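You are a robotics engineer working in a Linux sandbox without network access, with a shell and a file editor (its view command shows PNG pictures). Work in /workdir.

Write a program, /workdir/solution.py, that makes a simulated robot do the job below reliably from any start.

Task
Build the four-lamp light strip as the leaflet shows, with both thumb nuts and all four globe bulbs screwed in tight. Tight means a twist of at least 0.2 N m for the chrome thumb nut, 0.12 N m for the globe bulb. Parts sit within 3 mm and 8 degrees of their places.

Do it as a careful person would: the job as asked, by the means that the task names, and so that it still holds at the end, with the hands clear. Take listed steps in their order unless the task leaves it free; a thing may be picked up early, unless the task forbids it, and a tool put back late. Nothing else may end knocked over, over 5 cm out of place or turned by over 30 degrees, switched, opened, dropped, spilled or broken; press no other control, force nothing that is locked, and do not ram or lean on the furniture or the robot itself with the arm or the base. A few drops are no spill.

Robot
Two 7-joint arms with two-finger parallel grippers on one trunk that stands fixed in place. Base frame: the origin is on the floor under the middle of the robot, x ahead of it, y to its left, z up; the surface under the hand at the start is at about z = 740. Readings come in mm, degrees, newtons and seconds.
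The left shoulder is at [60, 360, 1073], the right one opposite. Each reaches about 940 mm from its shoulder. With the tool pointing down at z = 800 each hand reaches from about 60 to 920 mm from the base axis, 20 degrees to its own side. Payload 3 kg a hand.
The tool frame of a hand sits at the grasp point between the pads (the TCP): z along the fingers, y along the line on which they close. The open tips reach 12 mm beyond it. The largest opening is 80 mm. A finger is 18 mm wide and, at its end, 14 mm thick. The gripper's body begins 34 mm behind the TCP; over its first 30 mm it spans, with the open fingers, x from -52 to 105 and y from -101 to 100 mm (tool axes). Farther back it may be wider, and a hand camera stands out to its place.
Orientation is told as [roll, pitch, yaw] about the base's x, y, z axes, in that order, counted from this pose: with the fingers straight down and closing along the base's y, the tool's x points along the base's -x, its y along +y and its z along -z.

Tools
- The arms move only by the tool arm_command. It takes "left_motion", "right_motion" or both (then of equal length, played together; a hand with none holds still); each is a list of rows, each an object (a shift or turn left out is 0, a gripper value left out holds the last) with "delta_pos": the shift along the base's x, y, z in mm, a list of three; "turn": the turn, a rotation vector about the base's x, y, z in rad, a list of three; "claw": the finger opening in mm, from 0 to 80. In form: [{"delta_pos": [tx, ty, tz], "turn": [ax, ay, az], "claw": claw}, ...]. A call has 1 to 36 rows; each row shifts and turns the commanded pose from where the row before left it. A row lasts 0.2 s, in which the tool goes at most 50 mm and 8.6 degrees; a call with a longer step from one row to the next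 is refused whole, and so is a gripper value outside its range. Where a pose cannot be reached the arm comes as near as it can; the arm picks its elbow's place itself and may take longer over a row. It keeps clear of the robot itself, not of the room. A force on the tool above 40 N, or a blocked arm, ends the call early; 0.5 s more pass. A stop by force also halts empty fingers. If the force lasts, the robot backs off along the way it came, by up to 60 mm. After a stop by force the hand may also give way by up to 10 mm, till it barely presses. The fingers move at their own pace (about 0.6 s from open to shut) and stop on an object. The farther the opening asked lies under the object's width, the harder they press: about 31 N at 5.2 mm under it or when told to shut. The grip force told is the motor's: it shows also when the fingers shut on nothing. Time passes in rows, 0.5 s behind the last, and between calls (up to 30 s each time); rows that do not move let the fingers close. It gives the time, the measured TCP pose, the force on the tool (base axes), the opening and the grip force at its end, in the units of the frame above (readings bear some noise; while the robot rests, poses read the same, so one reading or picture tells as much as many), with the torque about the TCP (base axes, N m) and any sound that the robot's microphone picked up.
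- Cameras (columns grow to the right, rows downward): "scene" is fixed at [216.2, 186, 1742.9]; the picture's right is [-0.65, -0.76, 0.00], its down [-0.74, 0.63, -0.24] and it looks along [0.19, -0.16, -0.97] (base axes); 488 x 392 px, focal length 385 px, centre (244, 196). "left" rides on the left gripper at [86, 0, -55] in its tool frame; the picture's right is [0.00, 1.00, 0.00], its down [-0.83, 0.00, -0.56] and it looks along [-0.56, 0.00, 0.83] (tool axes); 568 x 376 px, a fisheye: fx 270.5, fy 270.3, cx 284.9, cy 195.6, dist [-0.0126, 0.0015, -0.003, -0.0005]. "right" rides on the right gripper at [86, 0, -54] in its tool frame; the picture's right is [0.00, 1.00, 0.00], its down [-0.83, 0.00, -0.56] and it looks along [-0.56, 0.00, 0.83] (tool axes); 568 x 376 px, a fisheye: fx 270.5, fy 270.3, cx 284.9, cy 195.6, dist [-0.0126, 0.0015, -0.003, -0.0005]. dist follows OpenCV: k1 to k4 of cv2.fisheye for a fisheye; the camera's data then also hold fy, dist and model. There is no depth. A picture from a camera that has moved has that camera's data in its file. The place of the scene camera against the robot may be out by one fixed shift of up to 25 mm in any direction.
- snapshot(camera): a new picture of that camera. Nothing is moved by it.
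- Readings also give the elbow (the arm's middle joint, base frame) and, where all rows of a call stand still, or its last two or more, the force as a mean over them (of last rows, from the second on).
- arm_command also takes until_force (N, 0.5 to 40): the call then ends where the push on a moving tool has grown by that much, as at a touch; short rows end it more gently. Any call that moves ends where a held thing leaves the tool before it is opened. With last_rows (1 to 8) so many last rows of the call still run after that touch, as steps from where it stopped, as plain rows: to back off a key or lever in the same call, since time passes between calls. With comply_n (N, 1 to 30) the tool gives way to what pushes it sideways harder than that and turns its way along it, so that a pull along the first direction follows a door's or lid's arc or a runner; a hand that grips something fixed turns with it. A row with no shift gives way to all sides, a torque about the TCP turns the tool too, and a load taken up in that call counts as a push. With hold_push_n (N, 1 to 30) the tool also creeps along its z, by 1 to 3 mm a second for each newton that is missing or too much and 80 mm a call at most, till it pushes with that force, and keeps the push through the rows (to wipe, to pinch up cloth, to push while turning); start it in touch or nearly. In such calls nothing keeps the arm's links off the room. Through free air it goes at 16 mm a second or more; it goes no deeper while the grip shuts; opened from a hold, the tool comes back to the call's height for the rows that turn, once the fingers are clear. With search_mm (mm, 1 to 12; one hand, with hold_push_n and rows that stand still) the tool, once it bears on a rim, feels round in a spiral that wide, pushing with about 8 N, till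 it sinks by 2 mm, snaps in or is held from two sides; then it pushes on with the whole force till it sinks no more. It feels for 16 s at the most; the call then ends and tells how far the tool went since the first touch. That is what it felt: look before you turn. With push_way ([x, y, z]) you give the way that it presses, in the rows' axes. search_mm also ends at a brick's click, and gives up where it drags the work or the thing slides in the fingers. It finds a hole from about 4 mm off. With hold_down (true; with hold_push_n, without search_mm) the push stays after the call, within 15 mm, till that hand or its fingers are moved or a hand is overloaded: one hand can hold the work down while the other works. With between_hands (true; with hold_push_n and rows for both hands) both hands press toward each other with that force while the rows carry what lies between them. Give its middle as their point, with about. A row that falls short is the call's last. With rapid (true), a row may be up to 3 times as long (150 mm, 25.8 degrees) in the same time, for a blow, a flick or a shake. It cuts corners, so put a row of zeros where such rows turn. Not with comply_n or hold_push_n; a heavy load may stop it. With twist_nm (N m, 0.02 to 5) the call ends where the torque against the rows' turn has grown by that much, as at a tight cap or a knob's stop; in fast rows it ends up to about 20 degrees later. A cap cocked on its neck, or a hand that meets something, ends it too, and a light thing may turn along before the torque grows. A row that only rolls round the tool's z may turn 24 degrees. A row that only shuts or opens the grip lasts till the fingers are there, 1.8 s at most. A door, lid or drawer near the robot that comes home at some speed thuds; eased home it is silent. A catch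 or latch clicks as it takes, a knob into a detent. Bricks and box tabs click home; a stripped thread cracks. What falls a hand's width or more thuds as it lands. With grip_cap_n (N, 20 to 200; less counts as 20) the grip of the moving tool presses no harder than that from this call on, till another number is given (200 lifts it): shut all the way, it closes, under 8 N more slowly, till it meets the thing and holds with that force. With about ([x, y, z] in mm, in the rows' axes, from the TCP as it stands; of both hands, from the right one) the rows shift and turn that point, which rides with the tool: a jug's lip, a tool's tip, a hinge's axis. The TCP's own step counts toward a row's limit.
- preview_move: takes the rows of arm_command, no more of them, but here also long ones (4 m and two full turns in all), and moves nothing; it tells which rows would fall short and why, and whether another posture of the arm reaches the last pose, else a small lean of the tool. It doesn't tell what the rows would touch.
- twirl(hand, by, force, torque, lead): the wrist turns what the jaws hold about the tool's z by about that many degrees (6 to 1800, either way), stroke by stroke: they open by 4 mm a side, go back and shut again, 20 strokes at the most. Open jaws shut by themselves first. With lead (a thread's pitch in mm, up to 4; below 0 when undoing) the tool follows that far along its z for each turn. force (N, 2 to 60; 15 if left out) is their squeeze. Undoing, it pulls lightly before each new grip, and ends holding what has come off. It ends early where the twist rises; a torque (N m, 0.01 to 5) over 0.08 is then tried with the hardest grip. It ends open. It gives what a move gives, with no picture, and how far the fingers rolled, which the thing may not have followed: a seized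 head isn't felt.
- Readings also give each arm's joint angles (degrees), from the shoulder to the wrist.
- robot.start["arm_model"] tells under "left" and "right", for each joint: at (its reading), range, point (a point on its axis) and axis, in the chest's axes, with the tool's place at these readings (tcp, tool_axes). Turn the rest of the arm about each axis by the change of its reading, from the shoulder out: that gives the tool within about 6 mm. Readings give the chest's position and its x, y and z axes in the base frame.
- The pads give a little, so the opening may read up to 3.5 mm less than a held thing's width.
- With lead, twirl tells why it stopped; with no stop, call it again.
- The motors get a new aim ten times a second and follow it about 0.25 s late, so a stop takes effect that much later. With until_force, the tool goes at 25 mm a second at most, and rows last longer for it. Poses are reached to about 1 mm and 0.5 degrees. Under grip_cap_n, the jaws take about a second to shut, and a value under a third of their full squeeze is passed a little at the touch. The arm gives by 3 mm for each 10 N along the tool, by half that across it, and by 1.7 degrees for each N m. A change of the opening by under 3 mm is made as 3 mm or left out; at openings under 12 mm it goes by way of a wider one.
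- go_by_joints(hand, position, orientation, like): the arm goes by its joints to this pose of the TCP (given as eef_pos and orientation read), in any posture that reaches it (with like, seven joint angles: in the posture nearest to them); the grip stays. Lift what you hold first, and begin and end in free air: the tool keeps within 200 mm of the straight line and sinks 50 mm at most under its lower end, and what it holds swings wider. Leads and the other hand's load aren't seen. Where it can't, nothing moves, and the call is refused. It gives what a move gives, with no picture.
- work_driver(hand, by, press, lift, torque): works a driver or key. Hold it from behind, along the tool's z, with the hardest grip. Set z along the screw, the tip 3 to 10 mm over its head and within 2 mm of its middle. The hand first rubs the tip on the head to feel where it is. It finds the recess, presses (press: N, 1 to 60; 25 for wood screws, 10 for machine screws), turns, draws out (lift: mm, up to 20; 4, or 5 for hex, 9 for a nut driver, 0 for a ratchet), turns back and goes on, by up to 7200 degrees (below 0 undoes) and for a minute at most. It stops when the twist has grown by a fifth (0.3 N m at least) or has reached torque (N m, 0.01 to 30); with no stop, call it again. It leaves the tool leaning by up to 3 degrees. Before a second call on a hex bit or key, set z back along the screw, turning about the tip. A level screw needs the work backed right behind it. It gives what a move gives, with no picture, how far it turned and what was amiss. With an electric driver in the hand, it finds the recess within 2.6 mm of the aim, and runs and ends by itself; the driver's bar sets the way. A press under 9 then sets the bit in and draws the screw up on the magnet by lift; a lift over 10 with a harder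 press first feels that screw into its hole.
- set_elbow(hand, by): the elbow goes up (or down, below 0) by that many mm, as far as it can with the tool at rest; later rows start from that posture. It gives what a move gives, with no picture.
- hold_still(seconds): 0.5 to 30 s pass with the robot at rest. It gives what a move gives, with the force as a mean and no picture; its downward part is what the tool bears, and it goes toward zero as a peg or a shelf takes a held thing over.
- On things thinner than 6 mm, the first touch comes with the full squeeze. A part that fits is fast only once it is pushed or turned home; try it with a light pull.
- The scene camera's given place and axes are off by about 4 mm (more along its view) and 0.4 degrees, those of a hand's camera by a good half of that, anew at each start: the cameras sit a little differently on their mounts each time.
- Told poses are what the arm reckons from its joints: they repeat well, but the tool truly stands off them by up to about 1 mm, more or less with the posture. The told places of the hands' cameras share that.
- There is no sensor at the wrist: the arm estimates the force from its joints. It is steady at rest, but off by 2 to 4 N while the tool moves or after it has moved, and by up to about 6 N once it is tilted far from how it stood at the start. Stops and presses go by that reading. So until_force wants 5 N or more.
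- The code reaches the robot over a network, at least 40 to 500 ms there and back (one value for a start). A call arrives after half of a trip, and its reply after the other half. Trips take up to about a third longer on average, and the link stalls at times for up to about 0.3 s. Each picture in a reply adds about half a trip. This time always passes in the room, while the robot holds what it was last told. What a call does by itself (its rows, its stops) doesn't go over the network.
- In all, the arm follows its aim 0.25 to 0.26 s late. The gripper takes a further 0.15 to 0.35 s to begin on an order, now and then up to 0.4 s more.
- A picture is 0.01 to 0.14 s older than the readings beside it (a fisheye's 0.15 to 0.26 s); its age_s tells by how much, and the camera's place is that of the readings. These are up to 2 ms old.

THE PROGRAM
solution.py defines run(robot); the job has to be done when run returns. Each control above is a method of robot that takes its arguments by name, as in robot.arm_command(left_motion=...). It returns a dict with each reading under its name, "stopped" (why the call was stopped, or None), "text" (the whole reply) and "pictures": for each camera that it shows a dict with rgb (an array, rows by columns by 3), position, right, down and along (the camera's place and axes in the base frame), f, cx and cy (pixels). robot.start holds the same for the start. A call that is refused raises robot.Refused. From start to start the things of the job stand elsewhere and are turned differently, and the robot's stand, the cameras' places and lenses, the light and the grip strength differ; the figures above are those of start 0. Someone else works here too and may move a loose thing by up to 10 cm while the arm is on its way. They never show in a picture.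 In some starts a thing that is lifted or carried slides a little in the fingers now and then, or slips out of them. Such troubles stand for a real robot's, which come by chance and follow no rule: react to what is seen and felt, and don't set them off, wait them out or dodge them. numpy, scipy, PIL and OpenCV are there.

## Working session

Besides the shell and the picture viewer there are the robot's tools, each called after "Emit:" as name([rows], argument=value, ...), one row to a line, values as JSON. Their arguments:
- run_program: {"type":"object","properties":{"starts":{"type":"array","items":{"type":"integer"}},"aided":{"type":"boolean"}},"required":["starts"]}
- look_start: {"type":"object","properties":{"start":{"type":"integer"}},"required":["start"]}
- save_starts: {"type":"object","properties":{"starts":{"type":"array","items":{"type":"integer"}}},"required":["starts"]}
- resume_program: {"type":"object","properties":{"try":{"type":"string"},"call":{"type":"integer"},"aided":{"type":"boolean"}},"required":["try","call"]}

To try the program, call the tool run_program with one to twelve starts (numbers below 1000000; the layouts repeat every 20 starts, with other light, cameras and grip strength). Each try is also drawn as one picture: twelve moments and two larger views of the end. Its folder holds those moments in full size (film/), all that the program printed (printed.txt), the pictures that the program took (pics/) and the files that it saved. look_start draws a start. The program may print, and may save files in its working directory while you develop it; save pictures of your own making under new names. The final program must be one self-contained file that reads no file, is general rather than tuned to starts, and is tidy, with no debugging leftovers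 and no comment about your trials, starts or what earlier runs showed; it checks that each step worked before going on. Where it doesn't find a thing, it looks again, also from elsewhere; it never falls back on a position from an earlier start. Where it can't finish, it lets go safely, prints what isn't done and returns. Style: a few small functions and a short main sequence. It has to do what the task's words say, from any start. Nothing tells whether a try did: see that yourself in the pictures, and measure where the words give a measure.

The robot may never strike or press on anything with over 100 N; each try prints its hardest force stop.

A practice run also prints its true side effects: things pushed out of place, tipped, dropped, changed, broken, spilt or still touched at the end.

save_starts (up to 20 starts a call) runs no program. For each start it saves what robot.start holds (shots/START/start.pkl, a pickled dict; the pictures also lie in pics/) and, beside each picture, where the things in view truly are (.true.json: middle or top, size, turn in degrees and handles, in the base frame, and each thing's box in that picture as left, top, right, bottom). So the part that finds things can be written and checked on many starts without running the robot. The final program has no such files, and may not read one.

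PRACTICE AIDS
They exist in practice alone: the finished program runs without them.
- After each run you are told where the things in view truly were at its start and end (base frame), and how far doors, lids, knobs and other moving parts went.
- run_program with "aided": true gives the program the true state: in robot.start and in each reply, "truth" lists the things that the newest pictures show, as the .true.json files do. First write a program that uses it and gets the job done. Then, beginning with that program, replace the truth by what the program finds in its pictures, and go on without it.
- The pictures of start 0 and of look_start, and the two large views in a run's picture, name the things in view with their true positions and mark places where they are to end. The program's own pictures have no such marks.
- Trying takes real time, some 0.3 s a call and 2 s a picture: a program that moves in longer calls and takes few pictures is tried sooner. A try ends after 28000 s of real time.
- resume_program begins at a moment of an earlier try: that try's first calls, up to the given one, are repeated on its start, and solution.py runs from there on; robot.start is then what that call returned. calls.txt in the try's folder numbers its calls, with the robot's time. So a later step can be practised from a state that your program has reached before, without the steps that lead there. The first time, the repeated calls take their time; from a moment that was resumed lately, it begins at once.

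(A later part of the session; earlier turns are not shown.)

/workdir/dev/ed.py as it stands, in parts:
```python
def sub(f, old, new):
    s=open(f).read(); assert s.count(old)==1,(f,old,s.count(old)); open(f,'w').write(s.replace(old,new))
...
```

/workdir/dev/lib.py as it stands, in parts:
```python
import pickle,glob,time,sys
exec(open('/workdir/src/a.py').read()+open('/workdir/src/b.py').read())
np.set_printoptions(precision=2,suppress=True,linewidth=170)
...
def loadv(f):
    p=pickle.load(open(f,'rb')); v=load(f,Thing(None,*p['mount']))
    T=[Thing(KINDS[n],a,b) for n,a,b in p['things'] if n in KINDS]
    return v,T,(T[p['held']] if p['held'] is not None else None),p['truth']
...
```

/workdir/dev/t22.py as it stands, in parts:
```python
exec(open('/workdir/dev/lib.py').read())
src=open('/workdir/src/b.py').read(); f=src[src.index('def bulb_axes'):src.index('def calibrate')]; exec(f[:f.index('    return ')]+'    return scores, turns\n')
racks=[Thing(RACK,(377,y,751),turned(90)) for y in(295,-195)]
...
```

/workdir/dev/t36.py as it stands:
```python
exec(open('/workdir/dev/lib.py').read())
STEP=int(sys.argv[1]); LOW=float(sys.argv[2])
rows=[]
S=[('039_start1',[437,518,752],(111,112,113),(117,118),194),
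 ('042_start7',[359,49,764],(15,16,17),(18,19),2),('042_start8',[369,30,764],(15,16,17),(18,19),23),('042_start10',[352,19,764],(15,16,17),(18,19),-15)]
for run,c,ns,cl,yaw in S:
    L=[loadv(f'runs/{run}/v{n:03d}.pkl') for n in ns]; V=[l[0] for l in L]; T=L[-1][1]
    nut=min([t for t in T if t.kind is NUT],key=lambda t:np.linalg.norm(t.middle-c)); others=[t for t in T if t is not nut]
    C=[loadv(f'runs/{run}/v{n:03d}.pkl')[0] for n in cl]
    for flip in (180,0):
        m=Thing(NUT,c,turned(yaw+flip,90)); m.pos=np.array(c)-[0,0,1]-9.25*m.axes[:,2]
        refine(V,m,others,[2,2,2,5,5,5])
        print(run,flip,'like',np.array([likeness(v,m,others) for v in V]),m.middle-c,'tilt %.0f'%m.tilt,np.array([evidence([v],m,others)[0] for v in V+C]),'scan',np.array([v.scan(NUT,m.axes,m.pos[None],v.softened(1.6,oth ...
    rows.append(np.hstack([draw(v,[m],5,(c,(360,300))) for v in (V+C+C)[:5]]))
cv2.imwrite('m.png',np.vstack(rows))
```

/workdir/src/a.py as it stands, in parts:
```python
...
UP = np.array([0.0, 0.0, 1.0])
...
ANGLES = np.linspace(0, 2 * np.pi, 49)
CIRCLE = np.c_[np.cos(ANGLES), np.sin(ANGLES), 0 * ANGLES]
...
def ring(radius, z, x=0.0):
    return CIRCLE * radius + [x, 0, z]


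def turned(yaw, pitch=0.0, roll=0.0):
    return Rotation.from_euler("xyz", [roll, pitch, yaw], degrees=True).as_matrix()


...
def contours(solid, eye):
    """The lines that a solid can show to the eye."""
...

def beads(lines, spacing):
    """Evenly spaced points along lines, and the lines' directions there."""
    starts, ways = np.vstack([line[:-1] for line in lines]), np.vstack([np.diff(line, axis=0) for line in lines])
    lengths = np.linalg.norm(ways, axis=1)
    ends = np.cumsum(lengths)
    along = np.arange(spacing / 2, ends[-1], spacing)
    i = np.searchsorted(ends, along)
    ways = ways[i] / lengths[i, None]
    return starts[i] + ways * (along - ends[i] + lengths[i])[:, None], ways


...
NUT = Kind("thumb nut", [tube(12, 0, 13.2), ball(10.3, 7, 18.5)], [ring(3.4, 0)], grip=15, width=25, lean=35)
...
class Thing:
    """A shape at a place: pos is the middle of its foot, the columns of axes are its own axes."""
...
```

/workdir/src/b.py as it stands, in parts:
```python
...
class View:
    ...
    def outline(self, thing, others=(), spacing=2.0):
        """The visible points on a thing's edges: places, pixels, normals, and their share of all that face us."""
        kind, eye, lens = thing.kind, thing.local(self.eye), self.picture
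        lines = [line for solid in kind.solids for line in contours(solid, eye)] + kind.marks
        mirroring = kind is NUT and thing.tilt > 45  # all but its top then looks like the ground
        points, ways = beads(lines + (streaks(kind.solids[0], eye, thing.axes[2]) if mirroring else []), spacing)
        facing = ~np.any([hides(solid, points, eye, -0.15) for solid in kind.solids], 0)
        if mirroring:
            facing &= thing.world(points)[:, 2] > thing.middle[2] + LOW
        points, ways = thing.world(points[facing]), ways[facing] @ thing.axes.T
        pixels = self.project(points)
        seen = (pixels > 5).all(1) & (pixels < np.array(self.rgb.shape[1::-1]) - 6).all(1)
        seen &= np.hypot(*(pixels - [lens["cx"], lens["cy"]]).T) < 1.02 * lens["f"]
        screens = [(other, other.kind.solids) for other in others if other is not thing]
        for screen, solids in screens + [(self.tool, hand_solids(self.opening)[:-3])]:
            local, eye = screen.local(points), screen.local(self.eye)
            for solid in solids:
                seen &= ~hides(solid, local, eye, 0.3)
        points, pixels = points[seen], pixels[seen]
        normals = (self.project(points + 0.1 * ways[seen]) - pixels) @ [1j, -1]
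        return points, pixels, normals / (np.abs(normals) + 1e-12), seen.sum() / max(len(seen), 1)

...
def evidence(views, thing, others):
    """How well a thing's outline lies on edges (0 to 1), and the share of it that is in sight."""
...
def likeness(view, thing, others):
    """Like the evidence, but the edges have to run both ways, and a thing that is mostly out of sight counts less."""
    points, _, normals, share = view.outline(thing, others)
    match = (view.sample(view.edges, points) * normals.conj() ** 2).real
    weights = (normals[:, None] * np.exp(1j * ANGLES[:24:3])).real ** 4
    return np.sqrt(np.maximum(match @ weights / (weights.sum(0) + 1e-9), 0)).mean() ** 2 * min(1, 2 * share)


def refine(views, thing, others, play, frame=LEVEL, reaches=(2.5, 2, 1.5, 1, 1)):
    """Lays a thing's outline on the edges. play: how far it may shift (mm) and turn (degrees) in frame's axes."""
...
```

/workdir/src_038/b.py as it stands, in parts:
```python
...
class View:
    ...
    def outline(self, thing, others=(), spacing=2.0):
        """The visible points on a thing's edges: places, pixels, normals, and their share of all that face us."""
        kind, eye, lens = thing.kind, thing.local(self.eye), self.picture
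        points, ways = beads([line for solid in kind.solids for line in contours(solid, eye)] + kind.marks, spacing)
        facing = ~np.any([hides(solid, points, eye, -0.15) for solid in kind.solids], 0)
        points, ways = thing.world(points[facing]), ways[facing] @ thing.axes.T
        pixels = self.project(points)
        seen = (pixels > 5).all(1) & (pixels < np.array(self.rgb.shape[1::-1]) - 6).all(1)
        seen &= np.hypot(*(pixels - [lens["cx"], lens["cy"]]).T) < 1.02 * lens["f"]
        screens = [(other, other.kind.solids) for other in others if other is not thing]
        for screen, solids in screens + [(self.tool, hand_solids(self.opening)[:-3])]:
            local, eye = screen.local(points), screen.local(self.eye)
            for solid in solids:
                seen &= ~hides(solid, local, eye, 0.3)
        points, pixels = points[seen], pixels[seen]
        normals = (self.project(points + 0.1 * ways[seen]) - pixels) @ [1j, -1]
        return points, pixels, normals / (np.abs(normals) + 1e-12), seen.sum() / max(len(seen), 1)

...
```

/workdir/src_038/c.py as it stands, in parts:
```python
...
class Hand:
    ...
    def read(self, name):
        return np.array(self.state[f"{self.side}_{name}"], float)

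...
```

View /workdir/m.png

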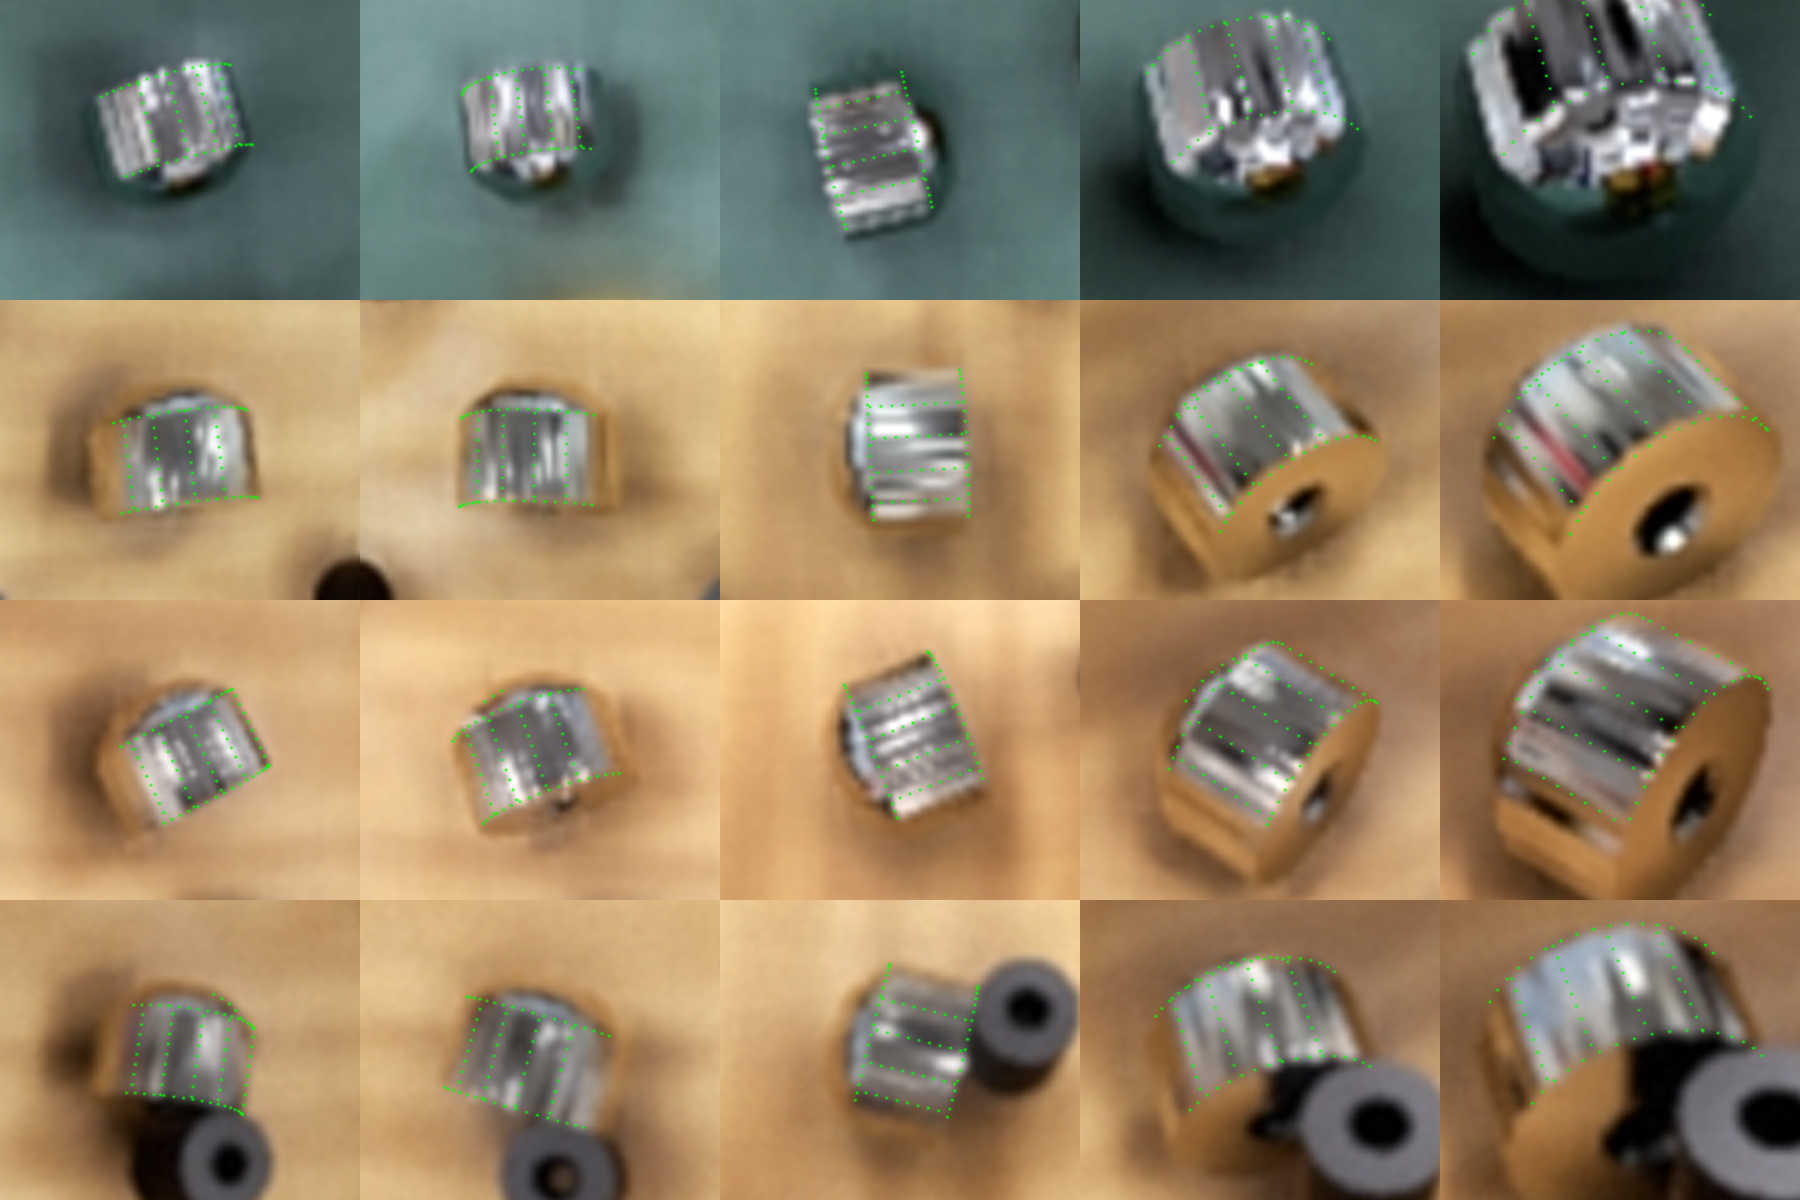

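```bash
cd /workdir && cp src_038/a.py src_038/b.py src/ && python3 - <<'E'
exec(open('dev/ed.py').read())
sub('src/a.py','''def beads(lines, spacing):''','''def glint(eye, up):
    """The outline of what a toppled chrome nut shows: where it mirrors the room, for the rest mirrors the ground."""
    if up[2] < -0.9:
        return [ring(12, 0), ring(3.4, 0)]
    x, y, _ = up + eye / np.linalg.norm(eye)
    arc, dome = CIRCLE[np.r_[42:48, :7]] @ turned(np.degrees(np.arctan2(y, x))).T, BULGE * np.sin(ANGLES[:25:2, None])
    return [np.vstack([12 * arc, (12 - dome) * arc[::-1] + (13.2 + dome) * UP, 12 * arc[0]])]


def beads(lines, spacing):''')
sub('src/b.py','''        points, ways = beads([line for solid in kind.solids for line in contours(solid, eye)] + kind.marks, spacing)
''','''        lines = [line for solid in kind.solids for line in contours(solid, eye)] + kind.marks
        points, ways = beads(glint(eye, thing.axes[2]) if kind is NUT and thing.tilt > 25 else lines, spacing)
''')
E
sed -i 's/^STEP=.*/BULGE=float(sys.argv[1])/' dev/t35.py dev/t36.py; for b in 2 4 3; do python3 dev/t36.py $b | grep " 0 like"; done
```

```text
039_start1 0 like [0.42 0.15 0.44] [0.82 0.08 0.59] tilt 88 [0.41 0.21 0.42 0.16 0.32] scan [0.27 0.16 0.37] tint [1. 1. 1.]
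042_start7 0 like [0.43 0.37 0.44] [-0.2   0.15 -1.1 ] tilt 90 [0.42 0.36 0.45 0.53 0.48] scan [0.31 0.29 0.3 ] tint [0.77 0.76 1.  ]
042_start8 0 like [0.55 0.32 0.29] [-0.02  0.02 -1.25] tilt 90 [0.53 0.32 0.32 0.48 0.38] scan [0.36 0.29 0.34] tint [0.77 0.81 0.97]
042_start10 0 like [0.35 0.37 0.34] [-0.02  0.81 -0.94] tilt 89 [0.38 0.35 0.34 0.37 0.47] scan [0.28 0.24 0.22] tint [0.66 0.88 0.71]
039_start1 0 like [0.53 0.31 0.51] [1.12 0.11 0.4 ] tilt 88 [0.52 0.31 0.49 0.15 0.25] scan [0.31 0.22 0.35] tint [1. 1. 1.]
042_start7 0 like [0.51 0.37 0.44] [-0.36  0.17 -1.1 ] tilt 90 [0.5  0.37 0.43 0.56 0.44] scan [0.31 0.29 0.31] tint [0.7  0.76 1.  ]
042_start8 0 like [0.58 0.34 0.35] [-0.17 -0.05 -1.09] tilt 90 [0.57 0.34 0.36 0.49 0.42] scan [0.35 0.31 0.37] tint [0.77 0.8  0.97]
042_start10 0 like [0.31 0.38 0.33] [-0.01  0.57  0.04] tilt 89 [0.36 0.36 0.33 0.28 0.27] scan [0.29 0.26 0.26] tint [0.73 0.88 0.76]
039_start1 0 like [0.5  0.27 0.51] [1.03 0.11 0.35] tilt 88 [0.5  0.28 0.49 0.08 0.35] scan [0.3  0.2  0.37] tint [1. 1. 1.]
042_start7 0 like [0.44 0.38 0.43] [-0.54  0.11 -1.22] tilt 91 [0.43 0.37 0.43 0.51 0.41] scan [0.31 0.28 0.31] tint [0.7  0.77 1.  ]
042_start8 0 like [0.56 0.34 0.36] [-0.33 -0.12 -1.34] tilt 91 [0.55 0.34 0.39 0.48 0.37] scan [0.35 0.3  0.35] tint [0.77 0.8  0.97]
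042_start10 0 like [0.33 0.38 0.35] [-0.17  0.6  -0.23] tilt 89 [0.37 0.36 0.35 0.34 0.3 ] scan [0.29 0.25 0.25] tint [0.73 0.88 0.75]
```

View /workdir/m.png

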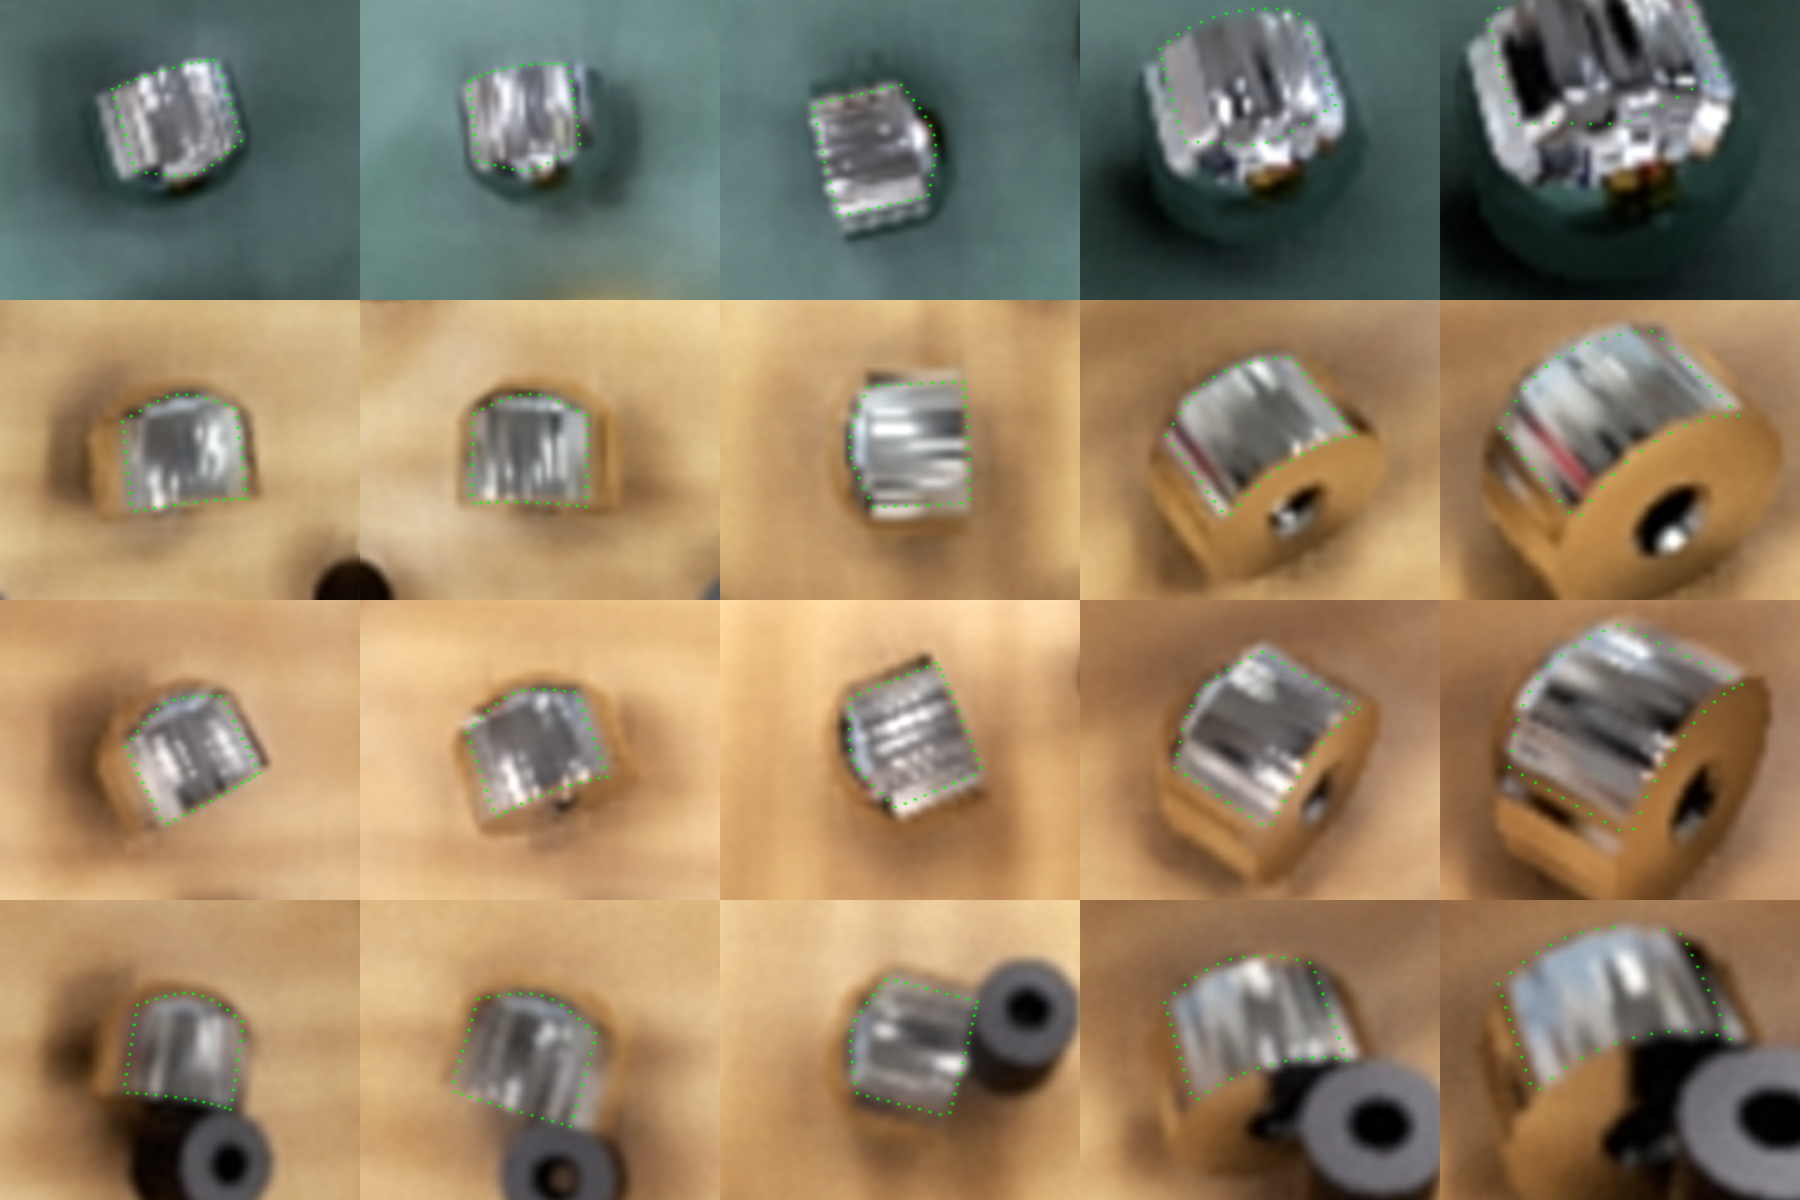

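```bash
cd /workdir && cat > dev/t37.py <<'E'
exec(open('/workdir/dev/lib.py').read())
def glint(eye, up):
    x, y, _ = up + eye / np.linalg.norm(eye)
    sweep = np.linspace(-1, 1, 13)[:, None]
    angles = np.arctan2(y, x) + W * sweep
    arc, dome = np.c_[np.cos(angles), np.sin(angles), 0 * angles], 1 - sweep ** 2
    return [np.vstack([12 * arc, (12 - A * dome) * arc[::-1] + (Z + B * dome) * UP, 12 * arc[0]])] + [ring(3.4, 0)] * H
S=[('039_start1',[437,518,752],(111,112,113),(117,118),194),('039_start1',[437,518,752],(114,115,116),(117,118),194),
 ('042_start7',[359,49,764],(15,16,17),(18,19),2),('042_start8',[369,30,764],(15,16,17),(18,19),23),('042_start10',[352,19,764],(15,16,17),(18,19),-15)]
D=[]
for run,c,ns,cl,yaw in S:
    L=[loadv(f'runs/{run}/v{n:03d}.pkl') for n in ns]; V=[l[0] for l in L]; T=L[-1][1]
    nut=min([t for t in T if t.kind is NUT],key=lambda t:np.linalg.norm(t.middle-c)); others=[t for t in T if t is not nut and np.linalg.norm(t.pos-c)<60]
    D.append((V,[loadv(f'runs/{run}/v{n:03d}.pkl')[0] for n in cl],others,c,yaw))
R=[]
for W,A,B,Z,H in product((0.8,0.88,0.96),(3,4.5,6),(2.5,3.3,4),(13.2,14.2),(1,)):
    a=[];e=[]
    for V,C,others,c,yaw in D:
        m=Thing(NUT,c,turned(yaw,90)); m.pos=np.array(c)-[0,0,1]-9.25*m.axes[:,2]
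        refine(V,m,others,[2,2,2,5,5,5]); a.append(np.mean([likeness(v,m,others) for v in V]))
        for v in C:
            n=Thing(NUT,m.pos,m.axes); refine([v],n,others,[1,1,0,0,0,3]); e.append(evidence([v],n,others)[0])
    R.append((np.mean(a)+np.min(a)+np.mean(e)/2,W,A,B,Z,H,np.array(a),np.array(e)))
for r in sorted(R,key=lambda r:-r[0])[:8]: print(*r[1:])
E
python3 dev/t37.py
```

```text
0.96 4.5 4 13.2 1 [0.53 0.48 0.47 0.53 0.48] [0.37 0.47 0.31 0.53 0.47 0.54 0.35 0.44 0.39 0.38]
0.96 3 3.3 13.2 1 [0.54 0.47 0.47 0.53 0.46] [0.29 0.41 0.38 0.55 0.45 0.52 0.32 0.41 0.36 0.42]
0.88 3 3.3 13.2 1 [0.46 0.52 0.46 0.45 0.45] [0.26 0.37 0.28 0.44 0.44 0.49 0.43 0.47 0.41 0.38]
0.96 3 4 13.2 1 [0.48 0.49 0.45 0.48 0.46] [0.35 0.37 0.37 0.52 0.33 0.43 0.31 0.37 0.38 0.43]
0.96 3 2.5 13.2 1 [0.52 0.55 0.45 0.55 0.42] [0.33 0.36 0.32 0.31 0.46 0.54 0.36 0.46 0.38 0.33]
0.96 6 4 13.2 1 [0.52 0.51 0.43 0.49 0.44] [0.42 0.4  0.27 0.49 0.41 0.54 0.34 0.37 0.32 0.38]
0.88 4.5 4 13.2 1 [0.46 0.5  0.47 0.44 0.45] [0.28 0.39 0.14 0.44 0.44 0.58 0.39 0.48 0.39 0.41]
0.96 4.5 2.5 14.2 1 [0.49 0.45 0.44 0.5  0.43] [0.38 0.33 0.36 0.44 0.42 0.51 0.32 0.4  0.42 0.44]
```

```bash
cd /workdir; ls; cat mk.sh; wc -l src/*.py; diff src/a.py src_038/a.py; diff src/b.py src_038/b.py
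```

```text
__pycache__
dev
m.png
m1.png
mk.sh
pics
runs
shots
solution.py
src
src_026
src_034
src_038
start0
tmp
#!/bin/bash
# mk.sh [extra files]: development build;  mk.sh final: the program alone
cd /workdir
if [ "$1" = final ]; then cat src/a.py src/b.py src/c.py src/d.py > solution.py; else cat src/a.py src/b.py src/c.py src/d.py src/z.py "$@" > solution.py; fi
python3 -m py_compile solution.py && wc -l solution.py
  234 src/a.py
  255 src/b.py
  201 src/c.py
  422 src/d.py
   61 src/z.py
 1173 total
108,116d107
< def glint(eye, up):
<     """The outline of what a toppled chrome nut shows: where it mirrors the room, for the rest mirrors the ground."""
<     if up[2] < -0.9:
<         return [ring(12, 0), ring(3.4, 0)]
<     x, y, _ = up + eye / np.linalg.norm(eye)
<     arc, dome = CIRCLE[np.r_[42:48, :7]] @ turned(np.degrees(np.arctan2(y, x))).T, BULGE * np.sin(ANGLES[:25:2, None])
<     return [np.vstack([12 * arc, (12 - dome) * arc[::-1] + (13.2 + dome) * UP, 12 * arc[0]])]
< 
< 
38,39c38
<         lines = [line for solid in kind.solids for line in contours(solid, eye)] + kind.marks
<         points, ways = beads(glint(eye, thing.axes[2]) if kind is NUT and thing.tilt > 25 else lines, spacing)
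---
>         points, ways = beads([line for solid in kind.solids for line in contours(solid, eye)] + kind.marks, spacing)
```

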